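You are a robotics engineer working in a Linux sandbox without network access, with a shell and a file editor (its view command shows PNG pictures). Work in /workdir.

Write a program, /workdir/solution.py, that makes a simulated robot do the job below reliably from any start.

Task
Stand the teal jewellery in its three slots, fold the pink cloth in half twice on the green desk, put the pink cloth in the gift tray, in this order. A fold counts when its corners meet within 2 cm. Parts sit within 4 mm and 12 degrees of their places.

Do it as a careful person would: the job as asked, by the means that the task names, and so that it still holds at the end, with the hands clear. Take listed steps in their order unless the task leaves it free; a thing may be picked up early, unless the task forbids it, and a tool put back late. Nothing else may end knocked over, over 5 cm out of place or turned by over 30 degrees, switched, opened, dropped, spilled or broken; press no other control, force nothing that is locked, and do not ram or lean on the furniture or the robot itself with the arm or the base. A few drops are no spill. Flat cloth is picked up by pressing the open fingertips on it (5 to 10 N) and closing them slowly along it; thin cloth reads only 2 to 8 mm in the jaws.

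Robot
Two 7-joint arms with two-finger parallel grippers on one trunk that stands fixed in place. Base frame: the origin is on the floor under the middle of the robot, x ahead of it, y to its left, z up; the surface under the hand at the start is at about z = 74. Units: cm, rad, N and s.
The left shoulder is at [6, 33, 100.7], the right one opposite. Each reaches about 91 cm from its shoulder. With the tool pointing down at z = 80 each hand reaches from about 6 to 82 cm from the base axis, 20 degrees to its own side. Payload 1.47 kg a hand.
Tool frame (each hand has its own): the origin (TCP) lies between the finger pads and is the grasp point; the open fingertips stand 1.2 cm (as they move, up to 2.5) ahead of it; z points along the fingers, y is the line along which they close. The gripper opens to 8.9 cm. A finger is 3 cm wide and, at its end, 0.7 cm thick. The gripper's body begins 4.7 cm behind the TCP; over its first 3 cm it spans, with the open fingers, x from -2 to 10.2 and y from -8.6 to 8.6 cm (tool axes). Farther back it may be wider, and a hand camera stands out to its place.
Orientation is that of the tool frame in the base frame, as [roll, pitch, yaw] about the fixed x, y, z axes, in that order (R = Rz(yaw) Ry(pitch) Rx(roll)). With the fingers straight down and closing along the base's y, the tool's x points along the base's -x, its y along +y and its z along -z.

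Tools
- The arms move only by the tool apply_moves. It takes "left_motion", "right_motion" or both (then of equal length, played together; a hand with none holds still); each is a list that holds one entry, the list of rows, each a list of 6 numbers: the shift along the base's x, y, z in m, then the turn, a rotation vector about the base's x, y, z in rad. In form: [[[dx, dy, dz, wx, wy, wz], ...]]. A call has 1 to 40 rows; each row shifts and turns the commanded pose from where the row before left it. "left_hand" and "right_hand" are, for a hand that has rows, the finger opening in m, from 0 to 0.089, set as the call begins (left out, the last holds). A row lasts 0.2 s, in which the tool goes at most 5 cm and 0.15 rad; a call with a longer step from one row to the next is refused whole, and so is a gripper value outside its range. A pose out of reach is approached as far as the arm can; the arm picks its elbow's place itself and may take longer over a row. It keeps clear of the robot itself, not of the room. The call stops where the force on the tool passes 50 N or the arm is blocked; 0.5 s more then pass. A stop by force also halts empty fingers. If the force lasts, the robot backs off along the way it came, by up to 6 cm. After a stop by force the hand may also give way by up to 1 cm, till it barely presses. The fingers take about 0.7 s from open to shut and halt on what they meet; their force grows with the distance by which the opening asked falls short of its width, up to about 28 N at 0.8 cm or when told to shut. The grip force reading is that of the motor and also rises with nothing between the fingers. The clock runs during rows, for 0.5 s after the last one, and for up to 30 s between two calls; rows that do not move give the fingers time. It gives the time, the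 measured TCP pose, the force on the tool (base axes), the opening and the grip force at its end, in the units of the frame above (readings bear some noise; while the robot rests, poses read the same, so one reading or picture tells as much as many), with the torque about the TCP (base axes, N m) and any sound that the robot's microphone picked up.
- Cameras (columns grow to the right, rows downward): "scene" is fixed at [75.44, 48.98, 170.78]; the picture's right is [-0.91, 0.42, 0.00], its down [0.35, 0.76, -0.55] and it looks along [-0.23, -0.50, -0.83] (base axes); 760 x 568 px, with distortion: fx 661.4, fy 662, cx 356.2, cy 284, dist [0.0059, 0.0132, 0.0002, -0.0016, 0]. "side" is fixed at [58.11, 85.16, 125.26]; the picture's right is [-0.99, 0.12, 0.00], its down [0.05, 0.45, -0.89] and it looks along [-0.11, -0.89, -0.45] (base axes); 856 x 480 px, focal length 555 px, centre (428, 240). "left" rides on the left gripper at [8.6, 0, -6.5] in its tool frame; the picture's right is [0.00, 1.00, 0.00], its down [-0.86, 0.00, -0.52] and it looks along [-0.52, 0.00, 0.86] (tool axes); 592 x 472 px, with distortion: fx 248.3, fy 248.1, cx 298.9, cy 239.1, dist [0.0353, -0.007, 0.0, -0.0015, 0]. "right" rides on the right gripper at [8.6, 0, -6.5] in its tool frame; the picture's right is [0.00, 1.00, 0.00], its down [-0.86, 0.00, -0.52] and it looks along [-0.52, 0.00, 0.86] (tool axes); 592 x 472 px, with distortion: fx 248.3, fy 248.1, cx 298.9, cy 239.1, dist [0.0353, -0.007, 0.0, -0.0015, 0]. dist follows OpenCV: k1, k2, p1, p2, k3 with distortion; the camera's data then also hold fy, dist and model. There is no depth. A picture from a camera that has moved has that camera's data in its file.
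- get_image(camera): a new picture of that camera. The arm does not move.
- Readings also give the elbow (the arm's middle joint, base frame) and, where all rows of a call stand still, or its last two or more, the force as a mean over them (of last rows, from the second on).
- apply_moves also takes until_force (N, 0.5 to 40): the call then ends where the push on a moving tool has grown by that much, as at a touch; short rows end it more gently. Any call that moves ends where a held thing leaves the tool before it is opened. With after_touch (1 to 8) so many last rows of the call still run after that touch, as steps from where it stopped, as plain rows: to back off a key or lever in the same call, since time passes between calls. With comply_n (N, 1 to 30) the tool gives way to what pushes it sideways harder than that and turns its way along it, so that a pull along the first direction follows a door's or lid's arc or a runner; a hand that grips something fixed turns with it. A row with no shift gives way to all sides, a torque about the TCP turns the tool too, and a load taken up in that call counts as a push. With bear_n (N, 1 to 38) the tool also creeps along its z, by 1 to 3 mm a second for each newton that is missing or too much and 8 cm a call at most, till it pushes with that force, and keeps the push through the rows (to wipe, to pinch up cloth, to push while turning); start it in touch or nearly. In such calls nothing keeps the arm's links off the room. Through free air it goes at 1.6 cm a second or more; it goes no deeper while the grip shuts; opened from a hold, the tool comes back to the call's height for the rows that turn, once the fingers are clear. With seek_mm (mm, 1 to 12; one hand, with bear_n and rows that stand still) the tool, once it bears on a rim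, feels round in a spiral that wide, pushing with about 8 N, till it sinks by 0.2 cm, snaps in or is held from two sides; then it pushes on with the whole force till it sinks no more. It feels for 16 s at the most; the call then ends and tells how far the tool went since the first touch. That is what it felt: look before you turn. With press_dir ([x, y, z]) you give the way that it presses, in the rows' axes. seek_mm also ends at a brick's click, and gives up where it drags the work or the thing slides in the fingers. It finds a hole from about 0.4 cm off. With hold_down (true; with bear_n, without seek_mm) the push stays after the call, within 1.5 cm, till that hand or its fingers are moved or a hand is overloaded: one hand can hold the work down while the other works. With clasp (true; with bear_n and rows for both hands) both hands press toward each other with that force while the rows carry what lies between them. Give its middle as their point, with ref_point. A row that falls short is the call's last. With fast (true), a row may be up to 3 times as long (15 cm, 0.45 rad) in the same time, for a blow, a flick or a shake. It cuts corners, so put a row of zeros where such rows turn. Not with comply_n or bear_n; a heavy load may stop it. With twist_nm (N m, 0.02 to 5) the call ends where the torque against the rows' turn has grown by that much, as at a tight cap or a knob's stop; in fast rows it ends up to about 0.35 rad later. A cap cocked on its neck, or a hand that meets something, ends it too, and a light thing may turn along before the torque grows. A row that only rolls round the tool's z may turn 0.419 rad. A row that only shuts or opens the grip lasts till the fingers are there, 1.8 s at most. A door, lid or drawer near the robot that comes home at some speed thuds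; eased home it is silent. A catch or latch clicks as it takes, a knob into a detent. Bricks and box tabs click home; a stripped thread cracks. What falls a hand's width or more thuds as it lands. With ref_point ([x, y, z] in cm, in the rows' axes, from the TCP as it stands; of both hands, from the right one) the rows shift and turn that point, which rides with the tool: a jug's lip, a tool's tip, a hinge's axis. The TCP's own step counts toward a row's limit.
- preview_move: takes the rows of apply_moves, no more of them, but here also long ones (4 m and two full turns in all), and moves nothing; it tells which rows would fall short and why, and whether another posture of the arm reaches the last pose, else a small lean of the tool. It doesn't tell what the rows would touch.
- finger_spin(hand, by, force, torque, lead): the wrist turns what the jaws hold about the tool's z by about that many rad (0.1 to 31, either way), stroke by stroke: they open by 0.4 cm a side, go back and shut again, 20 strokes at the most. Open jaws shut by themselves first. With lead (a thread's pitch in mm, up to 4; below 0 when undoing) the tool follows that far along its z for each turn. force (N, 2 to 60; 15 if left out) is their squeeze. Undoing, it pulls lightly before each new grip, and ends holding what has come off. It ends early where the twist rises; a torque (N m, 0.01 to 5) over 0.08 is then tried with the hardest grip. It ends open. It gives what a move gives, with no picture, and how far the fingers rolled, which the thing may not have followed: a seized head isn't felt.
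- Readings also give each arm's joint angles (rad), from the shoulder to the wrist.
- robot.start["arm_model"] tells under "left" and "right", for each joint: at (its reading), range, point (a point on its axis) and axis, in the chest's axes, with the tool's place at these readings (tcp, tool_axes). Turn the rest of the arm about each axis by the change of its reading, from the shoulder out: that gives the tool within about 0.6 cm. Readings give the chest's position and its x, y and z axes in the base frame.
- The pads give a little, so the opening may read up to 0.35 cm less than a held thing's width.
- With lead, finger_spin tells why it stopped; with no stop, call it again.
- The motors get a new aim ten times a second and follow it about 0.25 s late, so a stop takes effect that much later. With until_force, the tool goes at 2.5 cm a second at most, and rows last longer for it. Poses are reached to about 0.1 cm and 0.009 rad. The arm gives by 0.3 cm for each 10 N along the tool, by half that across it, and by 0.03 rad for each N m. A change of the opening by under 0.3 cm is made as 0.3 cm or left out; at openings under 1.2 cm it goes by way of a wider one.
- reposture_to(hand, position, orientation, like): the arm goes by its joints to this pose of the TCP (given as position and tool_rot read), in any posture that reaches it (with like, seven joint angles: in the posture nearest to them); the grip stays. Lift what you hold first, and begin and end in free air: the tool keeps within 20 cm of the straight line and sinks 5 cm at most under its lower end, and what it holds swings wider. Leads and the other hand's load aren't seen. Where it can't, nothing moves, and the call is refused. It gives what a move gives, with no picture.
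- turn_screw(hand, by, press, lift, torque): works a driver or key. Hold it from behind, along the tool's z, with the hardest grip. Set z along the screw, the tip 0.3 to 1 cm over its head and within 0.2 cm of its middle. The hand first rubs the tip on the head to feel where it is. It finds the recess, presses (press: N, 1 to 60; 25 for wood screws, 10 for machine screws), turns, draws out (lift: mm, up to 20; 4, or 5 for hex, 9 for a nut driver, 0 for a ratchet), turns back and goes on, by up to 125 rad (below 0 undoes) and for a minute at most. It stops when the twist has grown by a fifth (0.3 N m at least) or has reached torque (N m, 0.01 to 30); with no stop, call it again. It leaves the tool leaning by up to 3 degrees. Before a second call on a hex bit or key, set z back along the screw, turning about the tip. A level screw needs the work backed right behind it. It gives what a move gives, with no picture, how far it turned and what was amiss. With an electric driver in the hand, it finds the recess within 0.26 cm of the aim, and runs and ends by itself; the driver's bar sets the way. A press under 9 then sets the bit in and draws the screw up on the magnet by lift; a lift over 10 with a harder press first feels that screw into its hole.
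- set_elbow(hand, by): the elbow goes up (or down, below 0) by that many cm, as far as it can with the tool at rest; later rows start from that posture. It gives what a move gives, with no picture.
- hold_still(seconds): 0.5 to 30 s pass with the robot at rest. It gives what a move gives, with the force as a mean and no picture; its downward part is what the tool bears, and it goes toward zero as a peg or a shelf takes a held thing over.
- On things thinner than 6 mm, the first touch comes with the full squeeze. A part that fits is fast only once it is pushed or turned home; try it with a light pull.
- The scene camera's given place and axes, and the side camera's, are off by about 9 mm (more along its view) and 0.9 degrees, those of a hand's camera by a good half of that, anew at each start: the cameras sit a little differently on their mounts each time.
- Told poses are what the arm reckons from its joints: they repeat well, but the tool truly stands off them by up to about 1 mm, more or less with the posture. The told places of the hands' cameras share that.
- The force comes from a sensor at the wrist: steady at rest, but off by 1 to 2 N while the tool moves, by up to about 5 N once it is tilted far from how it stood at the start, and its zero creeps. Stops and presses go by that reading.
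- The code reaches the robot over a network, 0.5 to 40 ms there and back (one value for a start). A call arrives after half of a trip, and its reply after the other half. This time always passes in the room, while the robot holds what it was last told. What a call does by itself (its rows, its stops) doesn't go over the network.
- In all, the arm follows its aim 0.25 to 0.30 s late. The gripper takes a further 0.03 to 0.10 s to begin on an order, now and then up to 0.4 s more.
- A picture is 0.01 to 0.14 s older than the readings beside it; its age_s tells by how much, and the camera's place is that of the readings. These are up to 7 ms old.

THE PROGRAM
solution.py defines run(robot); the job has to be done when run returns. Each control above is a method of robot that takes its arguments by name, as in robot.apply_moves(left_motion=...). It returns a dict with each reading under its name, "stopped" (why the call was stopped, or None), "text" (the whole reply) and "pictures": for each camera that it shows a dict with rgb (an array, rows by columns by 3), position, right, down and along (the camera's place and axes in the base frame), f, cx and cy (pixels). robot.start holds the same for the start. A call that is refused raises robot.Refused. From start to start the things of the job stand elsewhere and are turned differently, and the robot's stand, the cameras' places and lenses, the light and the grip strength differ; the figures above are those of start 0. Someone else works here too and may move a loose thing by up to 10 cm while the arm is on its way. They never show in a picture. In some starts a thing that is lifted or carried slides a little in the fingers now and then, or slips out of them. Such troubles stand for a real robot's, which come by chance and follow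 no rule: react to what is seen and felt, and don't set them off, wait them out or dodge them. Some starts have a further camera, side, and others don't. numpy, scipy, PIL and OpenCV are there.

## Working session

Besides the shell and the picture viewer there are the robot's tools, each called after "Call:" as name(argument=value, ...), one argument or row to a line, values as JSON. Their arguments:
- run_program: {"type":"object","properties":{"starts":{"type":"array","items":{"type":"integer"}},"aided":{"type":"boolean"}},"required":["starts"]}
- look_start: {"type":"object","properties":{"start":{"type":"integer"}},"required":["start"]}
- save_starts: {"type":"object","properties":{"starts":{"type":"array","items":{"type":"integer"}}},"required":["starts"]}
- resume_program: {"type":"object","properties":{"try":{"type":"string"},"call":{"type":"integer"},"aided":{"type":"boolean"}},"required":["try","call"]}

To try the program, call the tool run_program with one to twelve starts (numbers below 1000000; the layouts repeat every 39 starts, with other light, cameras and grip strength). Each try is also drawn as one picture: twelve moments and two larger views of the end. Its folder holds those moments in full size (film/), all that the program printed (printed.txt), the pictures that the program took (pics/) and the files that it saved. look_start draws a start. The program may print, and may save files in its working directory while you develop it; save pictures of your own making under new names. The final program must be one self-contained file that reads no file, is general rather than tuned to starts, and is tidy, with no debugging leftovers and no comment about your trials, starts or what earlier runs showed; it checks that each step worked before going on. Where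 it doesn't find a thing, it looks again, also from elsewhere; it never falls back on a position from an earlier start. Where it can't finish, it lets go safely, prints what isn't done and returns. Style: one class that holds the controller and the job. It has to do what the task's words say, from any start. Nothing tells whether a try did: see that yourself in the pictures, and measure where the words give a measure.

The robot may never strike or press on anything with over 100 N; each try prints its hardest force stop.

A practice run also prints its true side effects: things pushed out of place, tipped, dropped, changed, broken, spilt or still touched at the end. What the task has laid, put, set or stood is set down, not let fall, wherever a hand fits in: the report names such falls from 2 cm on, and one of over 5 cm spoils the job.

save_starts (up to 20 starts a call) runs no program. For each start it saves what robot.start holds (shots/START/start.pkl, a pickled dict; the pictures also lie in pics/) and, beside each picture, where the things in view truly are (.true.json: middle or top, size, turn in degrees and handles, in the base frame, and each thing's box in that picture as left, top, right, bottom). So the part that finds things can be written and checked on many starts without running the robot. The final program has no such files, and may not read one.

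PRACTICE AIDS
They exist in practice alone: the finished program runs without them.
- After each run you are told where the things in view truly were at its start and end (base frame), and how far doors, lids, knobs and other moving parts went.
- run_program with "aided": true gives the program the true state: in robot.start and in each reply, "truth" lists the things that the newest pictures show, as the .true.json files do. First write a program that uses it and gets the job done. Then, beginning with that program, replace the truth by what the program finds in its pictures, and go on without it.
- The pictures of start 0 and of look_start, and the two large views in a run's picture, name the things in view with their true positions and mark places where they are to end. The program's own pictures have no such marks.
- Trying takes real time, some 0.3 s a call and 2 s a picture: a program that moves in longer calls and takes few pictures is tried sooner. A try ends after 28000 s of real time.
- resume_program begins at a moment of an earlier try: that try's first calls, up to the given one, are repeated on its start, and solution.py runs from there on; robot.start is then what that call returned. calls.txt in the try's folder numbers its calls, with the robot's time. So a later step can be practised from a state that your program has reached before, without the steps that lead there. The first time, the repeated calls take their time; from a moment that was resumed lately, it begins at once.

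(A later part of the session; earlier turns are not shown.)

```bash
cd /workdir/dev; wc -l part_*.py x*.py; cat part_head.py; cat part_motion.py
```

```text
   393 part_cloth.py
    81 part_debug.py
   176 part_head.py
   423 part_jewel.py
   144 part_motion.py
    26 part_tail.py
   242 part_vision.py
     4 x1.py
    30 x10.py
    76 x11.py
    20 x12.py
    25 x2.py
    11 x3.py
    14 x4.py
     8 x5.py
    17 x6.py
    44 x7.py
    37 x8.py
    15 x9.py
  1786 total
"""Stand the jewellery in its slots, fold the cloth twice and lay it in the gift tray.

Lengths are in cm and angles in rad, in the base frame unless said otherwise.
The pose of a thing on the desk is (x, y, yaw).
"""
from itertools import permutations

import cv2
import numpy as np
from scipy.ndimage import gaussian_filter1d, minimum_filter1d
from scipy.optimize import least_squares
from scipy.spatial.transform import Rotation

UP = np.array([0.0, 0.0, 1.0])

# The robot.
SIDE = {"left": 1, "right": -1}
SHOULDER = {"left": np.array([6, 33, 100.7]), "right": np.array([6, -33, 100.7])}
HOME = {"left": np.array([34, 40, 104.0]), "right": np.array([34, -38, 104.0])}
OPEN = 8.9
WRIST = 24.7  # from the wrist to the TCP
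TIP = 2.5  # from the TCP to the tips of nearly shut fingers
FINGER = 1.5  # half of a finger's width
HAND_HULL = np.array(
    [(11.3, y, z) for y in (-2, 2) for z in (-10.3, -6.3)]
    + [(-5.5, y, z) for y in (-3, 3) for z in (-13, -8)]
    + [(5.3 * np.cos(a), 5.3 * np.sin(a), z) for a in np.arange(8) * np.pi / 4 for z in (-10, -14, -18, -22)]
)
KNUCKLES = np.array([(x, y, z) for x in (-2, 2) for y in (-1, 1) for z in (-3.5, -7.7)])
MOUNT_SPREAD = np.array([0.35, 0.35, 0.7, 0.006, 0.006, 0.006])

# The things, each in its own frame but with heights above the floor.
DESK_Z, REST_Z, INSERT_Z, RIM_Z = 74.0, 76.0, 76.42, 76.8
DESK_HALF, REST_HALF, TRAY_HALF = (25.0, 44.7), (10.5, 3.0), (10.3, 14.0)
SLOT_Y = 9.95
COMPARTMENT = (0, -3.7, 74.4)  # the middle of the tray's free floor
CLOTH = 29.2  # the side of the square cloth
FOLDED = CLOTH / np.array([(1, 1), (1, 2), (2, 2)])  # its width and depth after so many folds
PIECES = {
    "pendant": dict(radius=2.0, width=0.7, stand=(7.4, 0, 76.7), slot=7.38, slot_half=(1.98, 0.41)),
    "ring": dict(radius=1.3, width=1.0, stand=(2.1, 0, 76.5), slot=2.08, slot_half=(1.29, 0.56)),
    "bangle": dict(radius=3.8, width=2.0, stand=(-5.3, 0, 78.2), slot=-5.52, slot_half=(3.35, 1.06)),
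}

# Where the fingertips can take hold of a thing: its thickness there, then points with the tool's facing.
HOLDS = {
    "rest": (6.0, [((0, 0, 74.4), 0), ((0, 0, 74.4), np.pi)]),
    "tray": (0.4, [((x, y, 75.0), facing + flip) for flip in (0, np.pi)
                   for x, y, facing in ((10.1, -4, np.pi / 2), (-10.1, -4, np.pi / 2), (0, -13.8, 0))]),
}

# Outlines: centre, half size, height of a side seen from without and from within, colour step inward.
REDDER, BLUER, DARKER = np.array([1, -1, 0]), np.array([0, -1, 1]), -np.ones(3) / 3
OUTLINES = {
    "desk": [((0, 0), DESK_HALF, None, DESK_Z, -REDDER)],
    "rest": [((0, 0), REST_HALF, DESK_Z + 0.1, REST_Z, REDDER)],
    "tray": [((0, 0), TRAY_HALF, DESK_Z + 0.15, RIM_Z, BLUER)]
    + [((p["slot"], SLOT_Y), p["slot_half"], INSERT_Z, INSERT_Z, DARKER) for p in PIECES.values()],
}

# Looks from above: the height of the plane, then patches of centre, half size and colour.
GREEN = (150, 155, 136)
LOOKS = {
    "rest": (75.5, [((0, 0), (12.5, 5), GREEN), ((0, 0), REST_HALF, (185, 148, 100))]),
    "tray": (INSERT_Z, [((0, 0), (12, 15.7), GREEN), ((0, 0), TRAY_HALF, (78, 85, 105)),
                        ((0, SLOT_Y), (9.9, 3.7), (205, 192, 170))]
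             + [((p["slot"], SLOT_Y), p["slot_half"], (120, 110, 98)) for p in PIECES.values()]),
}


def unit(angle):
    return np.array([np.cos(angle), np.sin(angle), 0.0])


def heading(vector):
    return np.arctan2(vector[1], vector[0])


def wrap(angle):
    return (angle + np.pi) % (2 * np.pi) - np.pi


def turn(rotvec):
    return Rotation.from_rotvec(rotvec).as_matrix()


def at(point, z):
    return np.array([point[0], point[1], z], float)


def place(pose, points):
    """From a thing's frame to the base frame."""
    return np.asarray(points, float) @ turn(UP * pose[2]).T + at(pose, 0)


def unplace(pose, points):
    """From the base frame to a thing's frame."""
    return (np.asarray(points, float) - at(pose, 0)) @ turn(UP * pose[2])


def nearest_facing(axis, facing):
    """The facing next to the given one at which the fingers close along the axis."""
    return facing + wrap(2 * (heading(axis) + np.pi / 2 - facing)) / 2


def gap_to_box(pose, half, points):
    """Level distance from points to the rectangle of that pose and half size."""
    return np.linalg.norm(np.maximum(np.abs(unplace(pose, points)[..., :2]) - half, 0), axis=-1)


def tool(facing, tilt=0.0, toward=None):
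    """Tool axes with the camera on the side `facing` and the fingers swung by `tilt` in the direction `toward`."""
    swing = np.cross(unit(facing if toward is None else toward), UP) * tilt
    return turn(swing) @ turn(UP * facing) @ np.diag([1.0, -1, -1])


def tip_at(opening):
    """From the TCP to the fingertips, which swing back as they open."""
    return np.sqrt(5.5 ** 2 - (opening / 2 - 0.85) ** 2) - 3


def hull(opening):
    """The outermost points of a hand, in the tool frame."""
    return np.r_[HAND_HULL, KNUCKLES * [1, 6.5 + opening / 4, 1]]


def tips_on(point, axes):
    """The tool pose that has the lowest edge of the shut fingertips at a point."""
    return point - axes @ [np.clip(-7.5 * axes[2, 0], -FINGER, FINGER), 0, TIP], axes


def swing_and_facing(axes):
    swing = np.cross(-UP, axes[:, 2])
    size = np.linalg.norm(swing) + 1e-12
    swing *= np.arctan2(size, -axes[2, 2]) / size
    return swing, heading(turn(-swing) @ axes[:, 0])


def bearing(hand, point):
    return heading(point[:2] - SHOULDER[hand][:2])


def spare_stretch(hand, position, axes):
    """How much farther the arm could stretch."""
    to_shoulder = SHOULDER[hand] - (position - WRIST * axes[..., 2])
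    across = np.linalg.norm(np.cross(to_shoulder, axes[..., 2]), axis=-1)
    return 64.8 - np.hypot(across - 7.6, (to_shoulder * axes[..., 2]).sum(-1))


def spare_reach(hand, position, axes):
    """How much farther the arm could stretch or draw in."""
    return min(spare_stretch(hand, position, axes), np.linalg.norm(position - WRIST * axes[:, 2] - SHOULDER[hand]) - 26)


def shades(rgb):
    """Redness, blueness and brightness, of which the first two hardly change with the light."""
    red, green, blue = np.moveaxis(np.log(np.asarray(rgb, np.float32) + 5), -1, 0)
    return np.stack([red - green, blue - green, green / 4], -1)


def grow(mask, pixels):
    disc = cv2.getStructuringElement(cv2.MORPH_ELLIPSE, (2 * abs(pixels) + 1,) * 2)
    return (cv2.dilate if pixels > 0 else cv2.erode)(mask.astype(np.uint8), disc) > 0


class Job:
    def __init__(self, robot):
        self.robot = robot
        self.now = dict(robot.start)
        self.mount = {hand: np.zeros(6) for hand in SIDE}
        self.pose = {}
        self.origin = {}
        self.seated = []
        self.chance = np.random.default_rng()
        self.todo = ["stand the jewellery in its slots", "fold the cloth twice", "put the cloth in the tray"]

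    # ---------------------------------------------------------------- motion

    def call(self, control, **arguments):
        reply = getattr(self.robot, control)(**arguments)
        self.now.update(reply)
        return reply

    def position(self, hand):
        return np.array(self.now[hand + "_position"], float)

    def axes(self, hand):
        return Rotation.from_euler("xyz", self.now[hand + "_tool_rot"]).as_matrix()

    def opening(self, hand):
        return self.now[hand + "_gripper_width"]

    def force(self, hand):
        return np.array(self.now[hand + "_ft_force"], float)

    def spare_room(self, position, axes, opening):
        """How far the hand stays from the wall behind the desk and from the sill that stands out of it."""
        if "desk" not in self.pose:
            return np.full(np.shape(position)[:-1], np.inf)
        points = position[..., None, :] + hull(opening) @ np.swapaxes(axes, -1, -2)
        wall = self.pose["desk"][0] + DESK_HALF[0] - np.interp(points[..., 2], [89, 93], [0.3, 6.2])
        return (wall - points[..., 0]).min(-1)

    def spare(self, hand, position, axes, opening=OPEN, rise=0.0):
        """The least that the arm's reach and the room leave over, at a pose and on the way up from it."""
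        if abs(wrap(swing_and_facing(axes)[1] - bearing(hand, position))) > 2.6:
            return -np.inf
        return min(min(spare_reach(hand, p, axes), self.spare_room(p, axes, opening))
                   for p in (position, position + rise * UP))

    def waypoints(self, hand, path):
        """A path as rows of position, swing and facing, turning so that the wrist stays within its range."""
        position, (swing, facing) = self.position(hand), swing_and_facing(self.axes(hand))
        wound = bearing(hand, position) + SIDE[hand] * self.now[hand + "_joint angles"][6]
        keys = [np.r_[position, swing, wound + wrap(facing - wound)]]
        for position, axes in path:
            if axes is None:
                keys.append(np.r_[position, keys[-1][3:]])
            else:
                swing, facing = swing_and_facing(axes)
                straight = bearing(hand, position)
                keys.append(np.r_[position, swing, straight + wrap(facing - straight)])
        return np.array(keys)

    def rows(self, paths, step, width):
        """Rows of equal number for the hands, bent where they would come too near the wall or the end of reach."""
        keys = {hand: self.waypoints(hand, path) for hand, path in paths.items()}
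        rows = {hand: [] for hand in paths}
        for leg in range(len(next(iter(paths.values())))):
            count = max(max(np.linalg.norm(k[leg + 1, :3] - k[leg, :3]) / step,
                            np.linalg.norm(k[leg + 1, 3:] - k[leg, 3:]) / 0.13) for k in keys.values())
            count = max(int(np.ceil(count)), 1)
            while True:
                steps = {}
                for hand, k in keys.items():
                    line = np.linspace(k[leg], k[leg + 1], count + 1)
                    turns = Rotation.from_rotvec(line[:, 3:6]) * Rotation.from_rotvec(line[:, 6:] * UP)
                    first = 1 if leg == 0 else 0
                    points, axes = line[first:, :3], turns.as_matrix()[first:] * [1, -1, -1]
                    points[:, 0] += np.minimum(self.spare_room(points, axes, max(self.opening(hand), width)) - 0.7, 0)
                    outward = (points - SHOULDER[hand]) * [1, 1, 0]
                    outward /= np.linalg.norm(outward, axis=1, keepdims=True)
                    points += 1.1 * np.minimum(spare_stretch(hand, points, axes), 0)[:, None] * outward
                    steps[hand] = np.c_[np.diff(line[:, :3], axis=0) / 100, (turns[1:] * turns[:-1].inv()).as_rotvec()]
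                if all(np.linalg.norm(s.reshape(-1, 2, 3), axis=2).max(0) @ [0, 1] < 0.148
                       and np.linalg.norm(s[:, :3], axis=1).max() < 0.049 for s in steps.values()) or count > 200:
                    break
                count += 1
            for hand in rows:
                rows[hand] += steps[hand].tolist()
        return rows

    def move(self, paths, step=4.5, width=None, **options):
        """Move hands along paths of (position, axes or None); true if nothing stopped them."""
        rows = self.rows(paths, step, width or 0)
        for first in range(0, len(next(iter(rows.values()))), 40):
            arguments = dict(options)
            for hand in rows:
                arguments[hand + "_motion"] = [rows[hand][first:first + 40]]
                if width is not None:
                    arguments[hand + "_hand"] = width / 100
            if self.call("apply_moves", **arguments)["stopped"]:
                return False
        return True

    def go(self, hand, *path, **options):
        return self.move({hand: path}, **options)

    def shift(self, hand, by, **options):
        return self.go(hand, (self.position(hand) + by, None), **options)

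    def grip(self, hands, width, rows=3, **options):
        for hand in hands:
            options[hand + "_motion"] = [[[0.0] * 6] * rows]
            if width is not None:
                options[hand + "_hand"] = width / 100
        self.call("apply_moves", **options)

    def arrived(self, hand, position, within=0.5):
        return np.linalg.norm(self.position(hand) - position) < within

    def travel(self, goals, height=None, **options):
        """Bring hands to (position, axes) by way of a safe height, or of the higher end."""
        paths = {}
        for hand, (position, axes) in goals.items():
            here = self.position(hand)
            floor = max(here[2], position[2]) if height is None else height
            paths[hand] = [(at(here, max(here[2], min(floor, 90))), None),
                           (at(position, max(position[2], min(floor, 90))), axes), (position, axes)]
        self.move(paths, **options)
        return all(self.arrived(hand, goal[0]) for hand, goal in goals.items())

    def unwind(self, hand, position, axes):
        """Go by the joints to a pose in free air, in the posture with the elbow up and no twist in the arm."""
        straight, side = bearing(hand, position), SIDE[hand]
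        like = [-side * straight, 0, 0, 2, 0, 1, side * wrap(swing_and_facing(axes)[1] - straight)]
        try:
            self.call("reposture_to", hand=hand, position=position.tolist(), like=like,
                      orientation=Rotation.from_matrix(axes).as_euler("xyz").tolist())
        except self.robot.Refused:
            self.go(hand, (position, axes))

    def twisted(self, hand):
        joints = self.now[hand + "_joint angles"]
        return abs(joints[2]) > 0.8 or abs(joints[4]) > 1.5 or joints[5] < 0

    def go_home(self, *hands):
        if hands:
            self.travel({hand: (HOME[hand], tool(0)) for hand in hands})
        for hand in hands:
            if self.twisted(hand) or not self.arrived(hand, HOME[hand]):
                self.unwind(hand, HOME[hand], tool(0))

    def viewpoint(self, hand, target, facing, distance):
        """A pose whose fingers point at the target from that distance, as upright as reach and room allow."""
        toward = bearing(hand, target)
        options = [tool(facing, tilt, toward) for tilt in np.radians(np.arange(0, 51, 5))]
        axes = max(options, key=lambda a: min(self.spare(hand, target - distance * a[:, 2], a), 2.5))
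        return target - distance * axes[:, 2], axes
```

```bash
cd /workdir/dev; cat part_cloth.py
```

```text
    # -------------------------------------------------------- seeing the cloth

    def bench(self):
        """The middle of the front edge of the desk's free part."""
        desk = self.pose["desk"]
        taken = max(place(self.pose[name], np.array([(-x, y, 0), (x, y, 0), (x, -y, 0), (-x, -y, 0)]))[:, 1].max()
                    for name, (x, y) in (("tray", TRAY_HALF), ("rest", REST_HALF)))
        return np.array([desk[0] - DESK_HALF[0], min(max(taken + 22, 0), desk[1] + DESK_HALF[1] - 17), DESK_Z])

    def cloth_outline(self, views, z=DESK_Z + 0.2):
        """The outline of the cloth as all the views show it, as evenly spaced points going anticlockwise, or None."""
        desk, cell = self.pose["desk"], 0.125
        low, high = desk[:2] - DESK_HALF - 4, desk[:2] + DESK_HALF + 4
        pink, other = False, False
        for view in views:
            _, here, free = self.from_above(view, low, high, cell, z, "pink", "free")
            pink, other = pink | here & free, other | ~here & free
        contours = cv2.findContours(grow(grow(pink & ~other, 3), -3).astype(np.uint8), cv2.RETR_EXTERNAL,
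                                    cv2.CHAIN_APPROX_NONE)[0]
        contour = max(contours, key=cv2.contourArea, default=None)
        if contour is None or cv2.contourArea(contour) * cell ** 2 < 30:
            return None
        points = gaussian_filter1d(low + contour[:, 0, ::-1] * cell, 1.5, axis=0, mode="wrap")
        way = np.r_[0, np.cumsum(np.linalg.norm(np.diff(points, axis=0), axis=1))]
        even = np.arange(0, way[-1], 0.2)
        return np.c_[np.interp(even, way, points[:, 0]), np.interp(even, way, points[:, 1]), np.full(len(even), z)]

    def look_at_cloth(self):
        """The cloth's outline, looked for on the free part of the desk first."""
        bench = self.bench()
        for left, right in ((14, -14), (14, -40), (26, -55)):
            goals = {hand: (bench + [10, aside, 30], tool(0, np.radians(32))) for hand, aside in zip(SIDE, (left, right))}
            self.travel(goals, width=OPEN)
            for hand in SIDE:
                if self.twisted(hand):
                    self.unwind(hand, *goals[hand])
            outline = self.cloth_outline([self.picture(hand) for hand in SIDE])
            if outline is not None and outline[:, 1].mean() > bench[1] + right - 12:
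                return outline
        raise RuntimeError("the cloth was not found")

    @staticmethod
    def tips(outline):
        """The points at which an outline juts out, each with its angle and the direction inward."""
        before, after = np.roll(outline, 14, 0) - outline, np.roll(outline, -14, 0) - outline
        angles = (heading(before.T) - heading(after.T)) % (2 * np.pi)
        sharpest = angles == minimum_filter1d(angles, 21, mode="wrap")
        return [dict(point=outline[i], angle=angles[i], inward=unit(heading(after[i]) + angles[i] / 2))
                for i in np.flatnonzero(sharpest & (angles < 2.4))]

    @staticmethod
    def quadrangle(outline):
        """The corners at which the four sides of an outline would meet, anticlockwise from the near left one."""
        corners = np.c_[cv2.boxPoints(cv2.minAreaRect(np.float32(outline[:, :2]))), np.full(4, DESK_Z)]
        corners = corners[np.argsort((heading((corners - corners.mean(0)).T) - np.pi / 2) % (2 * np.pi))]
        for _ in range(2):
            lines = []
            for start, end in zip(corners, np.roll(corners, -1, 0)):
                along, inward, _ = unplace((*start[:2], heading(end - start)), outline).T
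                length = np.linalg.norm(end - start)
                side = (abs(along - length / 2) < 0.4 * length) & (inward < np.ptp(inward) / 4)
                points = outline[side] if side.sum() > 5 else np.array([start, end])
                dx, dy, x, y = cv2.fitLine(np.float32(points[:, :2]), cv2.DIST_L12, 0, 0.01, 0.01).ravel()
                lines.append(np.cross([x, y, 1], [x + dx, y + dy, 1]))
            meetings = np.cross(np.roll(lines, 1, 0), lines)
            corners[:, :2] = meetings[:, :2] / meetings[:, 2:]
        return corners

    def neat(self, outline, folds):
        """Whether an outline is that of the cloth lying flat, folded so many times with its corners together."""
        corners = self.quadrangle(outline)
        excess = np.linalg.norm(np.roll(corners, -1, 0) - corners, axis=1) - np.tile(FOLDED[folds], 2)
        blunt = np.linalg.norm(corners[:, None] - outline, axis=2).min(1)
        self.note("NEAT", folds, excess, blunt)
        return excess.min() > -1.8 and excess.max() < 1.3 and blunt.max() < 1.8

    # -------------------------------------------------------- holding the cloth

    def leaning(self, hand, point, facing, toward=None, wish=0, most=70):
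        """The tool pose that brings the shut fingertips to a point, tilted as nearly as wished, and what it spares."""
        tilts = sorted(range(0, most + 1, 5), key=lambda tilt: abs(tilt - wish))
        poses = (tips_on(point, tool(facing, tilt, toward)) for tilt in np.radians(tilts))
        return max(((pose, min(self.spare(hand, *pose, 4), 2)) for pose in poses), key=lambda option: option[1])

    def unhindered(self, position, axes, opening):
        """Whether the hand, with its fingertips on the cloth, is over the desk and clear of what stands there."""
        tips = position + np.array([(x, y * opening / 2, TIP) for x in (-FINGER, FINGER) for y in (-1, 0, 1)]) @ axes.T
        body = position + hull(opening) @ axes.T
        return (self.on_desk(tips, 0.3).all() and (tips[:, 2] - self.ground(None, tips, 1.3)).min() > -1
                and (body[:, 2] - self.ground(None, body, 3)).min() > 0.5)

    def plan_pinch(self, hand, point, facing):
        """A tool pose that pinches a point, facing as nearly as it can as wished, or None."""
        for aside in np.radians([0, 20, -20, 40, -40, 60, -60]):
            pose, spare = self.leaning(hand, at(point, self.ground(None, point[None])[0]), facing + aside, most=35)
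            if spare > 1 and self.unhindered(*pose, 5):
                return pose
        return None

    def fingertips(self, hand):
        return self.position(hand) + TIP * self.axes(hand)[:, 2]

    def holding(self, hands=SIDE):
        return [hand for hand in hands if 0.11 < self.opening(hand) < 1.8]

    def press(self, poses, push):
        """Lower the fingertips onto the cloth and bear on it; the options that keep the push up."""
        self.move({hand: [(p + 0.2 * UP, axes)] for hand, (p, axes) in poses.items()}, step=0.5, until_force=3)
        pressing = dict(bear_n=push, press_dir=[0, 0, -1])
        self.grip(poses, None, **pressing)
        return pressing

    def hover(self, poses, height, **options):
        """Bring the hands to a height above tool poses; true if they get there."""
        self.move({hand: [(p + height * UP, axes)] for hand, (p, axes) in poses.items()}, step=2.5, **options)
        return all(self.arrived(hand, p + height * UP, 0.8) for hand, (p, _) in poses.items())

    def pinch(self, poses, opening, push):
        """Press the open fingertips on the cloth, shut them along it and lift a little; the hands that hold it."""
        self.travel({hand: (p + 6 * UP, axes) for hand, (p, axes) in poses.items()}, width=opening)
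        if self.hover(poses, 1.2):
            self.grip(poses, 0, rows=1, **self.press(poses, push))
        self.move({hand: [(at(self.position(hand), p[2] + 2.5), None)] for hand, (p, _) in poses.items()}, step=0.8)
        return self.holding(poses)

    def smooth_out(self, poses):
        """Set pinched cloth down and part the fingers and the hands along it, which draws its ridges flat."""
        self.hover(poses, 1.2)
        pressing = self.press(poses, 4)
        apart = (len(poses) - 1) * 2.4 * unit(np.pi / 2)
        self.move({hand: [(self.position(hand) + SIDE[hand] * apart, None)] for hand in poses},
                  step=0.5, width=5, **pressing)
        self.move({hand: [(self.position(hand) + 7 * UP, None)] for hand in poses}, step=2.5)

    def carry(self, path, grips, **options):
        """Move the hands' middle through points, each hand at its (offset, facing); true if they keep the cloth.

        A leaning hand goes a little lower, since its pinch lifts the place from which the cloth hangs.
        """
        paths = {}
        for hand, (offset, facing) in grips.items():
            poses = (self.leaning(hand, point + offset, facing, bearing(hand, point + offset))[0] for point in path)
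            paths[hand] = [(p - (p[2] > DESK_Z + 12) * 1.8 * axes[0, 2] * UP, axes) for p, axes in poses]
        self.move(paths, **options)
        return self.holding(grips) == list(grips)

    # ------------------------------------------------------ spreading the cloth

    def plan_pair(self, left, right):
        """Tool poses by which the two hands pinch two tips of the outline, or None."""
        line = unit(heading(left["point"] - right["point"]))
        facing = wrap(heading(line) - np.pi / 2)
        poses = {hand: self.plan_pinch(hand, tip["point"] + 2.7 * tip["inward"] - SIDE[hand] * 1.3 * line, facing)
                 for hand, tip in (("left", left), ("right", right))}
        if abs(facing) > 1.9 or None in poses.values():
            return None
        hulls = [(p + hull(4.4) @ axes.T) @ line for p, axes in poses.values()]
        return poses if hulls[0].min() - hulls[1].max() > 1.5 else None

    def choose_pair(self, outline, held):
        """The tool poses for the two tips that are most likely the ends of one hem, or None."""
        options = []
        for left, right in permutations(self.tips(outline), 2):
            line = left["point"] - right["point"]
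            length = np.linalg.norm(line)
            between = np.linspace(left["point"], right["point"], 20)
            score = np.mean(np.linalg.norm(between[:, None] - outline, axis=2).min(1) < 1) - abs(length - CLOTH) / 5
            score -= sum(abs(tip["angle"] - 1.65) for tip in (left, right)) / 1.5
            score += 0.1 * line[1] / length + 0.3 * (np.cross(line, outline.mean(0) - right["point"])[2] > 0)
            if len(held) == 2 and all(min(np.linalg.norm(tip["point"] - p) for p in held) < 6 for tip in (left, right)):
                score -= 2
            options.append((score + self.chance.normal(0, 0.15), left, right))
        for score, *pair in sorted(options, key=lambda option: -option[0]):
            poses = self.plan_pair(*pair)
            if poses:
                self.note("pair", score, *(np.r_[tip["point"][:2], tip["angle"]] for tip in pair))
                return poses
        return None

    def choose_spot(self, outline):
        """The tool pose for the tip that juts out farthest, or else for any spot within the outline."""
        middle = outline.mean(0)
        tips = sorted(self.tips(outline), key=lambda tip: (
            4 * tip["angle"] - np.linalg.norm(tip["point"] - middle) + self.chance.normal(0, 1)))
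        spots = [tip["point"] + 3.3 * tip["inward"] for tip in tips]
        spots += [middle + way * (point - middle) for way in (0.3, 0.6, 0.8) for point in outline[::15]]
        for spot in spots:
            for hand in sorted(SIDE, key=lambda hand: np.linalg.norm(spot - SHOULDER[hand])):
                pose = self.plan_pinch(hand, spot, bearing(hand, spot))
                if pose:
                    return {hand: pose}
        raise RuntimeError("the cloth is out of reach")

    def lay_out(self, grips, path, end):
        """Draw the hanging cloth along a path, then down to `end`, and smooth it out there."""
        ends = ({hand: self.plan_pinch(hand, end - [back, aside, 0] + narrow * offset, facing)
                 for hand, (offset, facing) in grips.items()}
                for narrow in (1, 0.8) for back in range(0, 15, 2) for aside in (0, 2, -2))
        poses = next((poses for poses in ends if None not in poses.values()), None)
        if poses is None:
            raise RuntimeError("there is no room to spread the cloth")
        end = np.mean([at(p + TIP * axes[:, 2], DESK_Z) for p, axes in poses.values()], 0)
        if self.carry(path[:1], grips, step=2.5):
            self.call("hold_still", seconds=0.5)
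            self.peek()
            if self.carry([*path[1:], end + 3 * unit(heading(path[-1] - end)) + 2.5 * UP], grips, step=2):
                self.smooth_out(poses)

    def spread_by_one(self, hand):
        """Let the cloth hang from one hand and lay it out across the free part of the desk."""
        bench, other = self.bench(), "left" if hand == "right" else "right"
        self.grip([other], 4, rows=1)
        self.travel({other: (HOME[other] + [0, 8 * SIDE[other], 0], tool(0))})
        start = at((min(bench[0] + 37, 79), bench[1] + 2 + 12 * SIDE[hand]), DESK_Z)
        end = at((max(bench[0] + 6, 36), bench[1] - 14 * SIDE[hand]), DESK_Z)
        grips = {hand: (0 * UP, swing_and_facing(self.axes(hand))[1])}
        if self.carry([at(self.fingertips(hand), DESK_Z + height) for height in (15, 40)], grips, step=3):
            self.lay_out(grips, [start + gone * (end - start) + height * UP
                                 for gone, height in ((0, 39), (0.15, 22), (0.5, 7))], end)

    def spread_by_two(self, middle):
        """Lift the cloth in both hands, pull it taut between them and lay it out.

        Cloth that trails behind the hands is drawn over the desk's front edge, which combs its hem straight.
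        Cloth that trails beyond them is drawn toward the robot, gently enough for the hem to land unrolled.
        """
        left, right = (self.fingertips(hand) for hand in SIDE)
        turned = heading(left - right) - np.pi / 2
        facings = {hand: swing_and_facing(self.axes(hand))[1] - turned for hand in SIDE}

        def grips(span):
            return {hand: (SIDE[hand] * span / 2 * unit(np.pi / 2), facings[hand]) for hand in SIDE}

        bench, span = self.bench(), np.linalg.norm(left - right)
        if (middle - left) @ unit(turned) < 0:
            high, *path, end = bench + np.array([(10, 0, 31), (-1.5, 0, 28), (-1.5, 0, 13), (10, 0, 9), (33, 0, 0)])
        else:
            start, end = (at((x, bench[1]), DESK_Z) for x in (min(bench[0] + 41, 87), max(bench[0] + 4.5, 31)))
            high = bench + [25, 0, 31]
            path = start + np.array([(0, 0, 26), (0, 0, 23.3), (-8, 0, 21.4), (-15, 0, 19.5), (-21, 0, 15.5)])
        self.move({hand: [(self.position(hand) + 8 * UP, None)] for hand in SIDE}, step=3)
        if len(self.holding()) == 2 and self.carry([high], grips(span - 1.5), step=3):
            if self.move({hand: [(self.position(hand) + grips(38 - span)[hand][0], None)] for hand in SIDE},
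                         step=0.25, until_force=2.5):
                self.grip([min(SIDE, key=self.opening)], 4)
            span = (self.fingertips("left") - self.fingertips("right"))[1] - 1.0
            self.note("span", span, self.force("left"), self.force("right"))
        if len(self.holding()) == 2:
            self.lay_out(grips(span), path, end)

    def spread(self, outline, held, stuck):
        """Take the cloth by its likeliest corners, or if stuck by one, and lay it out anew; where it was let go."""
        poses = not stuck and self.choose_pair(outline, held) or self.choose_spot(outline)
        self.go_home(*(hand for hand in SIDE if hand not in poses))
        hands = self.pinch(poses, 4.4, 7)
        for hand, (position, axes) in poses.items():
            if hand not in hands:
                self.pinch({hand: (position + 0.8 * unit(heading(outline.mean(0) - position)), axes)}, 5, 12)
        if len(self.holding(poses)) == 2:
            self.spread_by_two(outline.mean(0))
        if len(self.holding(poses)) == 1:
            self.spread_by_one(*self.holding(poses))
        return [at(self.fingertips(hand), DESK_Z) for hand in poses]

    def flatten(self, outline):
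        """Lay the cloth out over and over till it lies open and flat; its outline."""
        held, best, stalls = [], 0, 0
        while not self.neat(outline, 0):
            shown = cv2.contourArea(np.float32(outline[:, :2])) / CLOTH ** 2
            best, stalls = (shown, 0) if shown > best + 0.07 else (best, stalls + 1)
            stuck = stalls >= (2 if best < 0.62 else 5)
            held, best = self.spread(outline, held, stuck), 0 if stuck else best
            outline = self.look_at_cloth()
        return outline

    # -------------------------------------------------------- folding the cloth

    def plan_crease(self, hand, point, facing, opening):
        """The most upright tool pose that pinches a point with that facing, or None."""
        for tilt in np.radians(range(0, 31, 5)):
            for back in (0, np.pi):
                pose = tips_on(at(point, DESK_Z), tool(facing, tilt, facing + back))
                if self.spare(hand, *pose, opening) > 1.5 and self.unhindered(*pose, opening):
                    return pose
        return None

    def draw_down(self, paths, way, beyond):
        """Draw the hanging cloth down along tool paths, let go and brush its crease flat."""
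        self.call("hold_still", seconds=0.5)
        self.peek()
        self.move(paths, step=1.8)
        self.peek()
        self.grip(paths, 2.3)
        self.move({hand: [(self.position(hand) + beyond * way + rise * UP, None) for rise in (0, 9)] for hand in paths},
                  step=1.8)

    def lay_doubled(self, grips, opening):
        """Let the cloth hang doubled from its pinched crease and lay it so on the free part of the desk."""
        bench, hang, way = self.bench(), CLOTH / 2 + 0.7 - opening / 2, -unit(0)
        end = at((max(bench[0] + 7, 38), bench[1]), DESK_Z)
        run = min(end[0] + 28, bench[0] + 38, 80) - end[0]
        points = [end - left * way + height * UP for left, height in
                  ((run, hang + 2), (0.65 * run, hang - 1.5), (0.45 * run, hang - 5), (4, 2), (0, 1.2))]
        paths = {hand: [self.leaning(hand, point + offset, facing, 0, wish=30)[0] for point in points]
                 for hand, (offset, facing) in grips.items()}
        self.move({hand: [(at(self.position(hand), path[0][0][2]), None), path[0]] for hand, path in paths.items()}, step=2.5)
        self.draw_down(paths, way, opening / 2 + 2)

    def first_fold(self, corners):
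        """Lift the cloth by the middles of its left and right hems and lay it down doubled; false if out of reach."""
        left, right = (corners[0] + corners[3]) / 2, (corners[1] + corners[2]) / 2
        line = unit(heading(left - right))
        poses = {hand: self.plan_crease(hand, point - SIDE[hand] * 2.3 * line, heading(SIDE[hand] * line), 4)
                 for hand, point in (("left", left), ("right", right))}
        if None in poses.values():
            return False
        if len(self.pinch(poses, 4, 7)) == 2:
            span = np.linalg.norm(self.fingertips("left") - self.fingertips("right"))
            self.lay_doubled({hand: (SIDE[hand] * span / 2 * unit(np.pi / 2), SIDE[hand] * np.pi / 2) for hand in SIDE}, 4)
        return True

    def second_fold(self, corners):
        """Lift the strip by its middle and lay it down doubled; false if out of reach."""
        facing = heading(corners[2] + corners[3] - corners[0] - corners[1])
        for hand, other in (("right", "left"), ("left", "right")):
            pose = self.plan_crease(hand, corners.mean(0), facing, 8)
            if pose:
                self.go_home(other)
                if self.pinch({hand: pose}, 8, 14):
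                    self.lay_doubled({hand: (-7 * unit(np.pi / 2), -SIDE[hand] * np.pi / 2)}, 8)
                return True
        return False

    def plan_packing(self, across):
        """The best way over the tray's side into the compartment for a tool that faces across it: merit, poses, way."""
        tray, plans = self.pose["tray"], []
        for way in (tray[2], tray[2] + np.pi):
            points = [place(tray, COMPARTMENT) + gone * unit(way) + height * UP
                      for gone, height in ((-12, 15), (-12, 12), (-7, 10.8), (-3, 7), (1, 3), (4.3, 1))]
            poses, spares = zip(*(self.leaning("right", p, way + across, bearing("right", p)) for p in points))
            body = poses[-1][0] + 3 * unit(way) + hull(2.3) @ poses[-1][1].T
            clear = (body[:, 2] - self.ground(None, body, 3)).min()
            upright = sum(-axes[2, 2] for _, axes in poses)
            plans.append((min(*spares, clear) + upright - np.cos(way) / 20, poses, unit(way)))
        return max(plans, key=lambda plan: plan[0])

    def pack(self, corners):
        """Lift the folded cloth by its last crease and draw it into the compartment; false if out of reach."""
        crease = (corners[0] + corners[1]) / 2
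        body = unit(heading(corners.mean(0) - crease))
        pinches = {across: self.plan_crease("right", crease + 2.2 * body, heading(-body) + across, 6)
                   for across in (np.pi / 2, -np.pi / 2)}
        across = max(filter(pinches.get, pinches), key=lambda across: self.plan_packing(across)[0], default=None)
        if across is None:
            return False
        self.go_home("left")
        if self.pinch({"right": pinches[across]}, 6, 14):
            here = self.position("right")
            self.go("right", (here + 5 * body + 6 * UP, None), (at(here + 7 * body, DESK_Z + 24), None), step=2.5)
            _, poses, way = self.plan_packing(across)
            self.go("right", (at(poses[0][0], DESK_Z + 24), poses[0][1]), poses[0], step=2.5)
            self.note("tray seen", self.pose["tray"], self.fit(self.picture("right"), "tray", self.pose["tray"], share=0.3))
            self.draw_down({"right": poses[1:]}, way, 3)
        return True

    def packed(self):
        """Look whether the cloth lies folded in the tray's compartment."""
        self.grip(["right"], OPEN, rows=1)
        self.locate("tray", "right")
        target, views = place(self.pose["tray"], COMPARTMENT), []
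        for facing in (-0.9, 0.9):
            self.travel({"right": self.viewpoint("right", target, bearing("right", target) + facing, 22)})
            views.append(self.picture("right"))
        outline = self.cloth_outline(views, COMPARTMENT[2] + 0.3)
        if outline is None:
            return False
        inside = np.abs(unplace(self.pose["tray"], outline) - COMPARTMENT)[:, :2].max() < 10.1
        return self.neat(outline, 2) and inside

    def fold_and_pack(self):
        """Go from stage to stage, each time looking at the result, and start over where it is not neat."""
        folds, held = 0, []
        for _ in range(12):
            outline = self.look_at_cloth()
            folds = next((count for count in range(folds, -1, -1) if self.neat(outline, count)), None)
            if folds is None or not (self.first_fold, self.second_fold, self.pack)[folds](self.quadrangle(outline)):
                folds, held = 0, self.spread(outline, held)
            elif folds < 2:
                folds += 1
            elif self.packed():
                return
        raise RuntimeError("the cloth could not be folded neatly")
```

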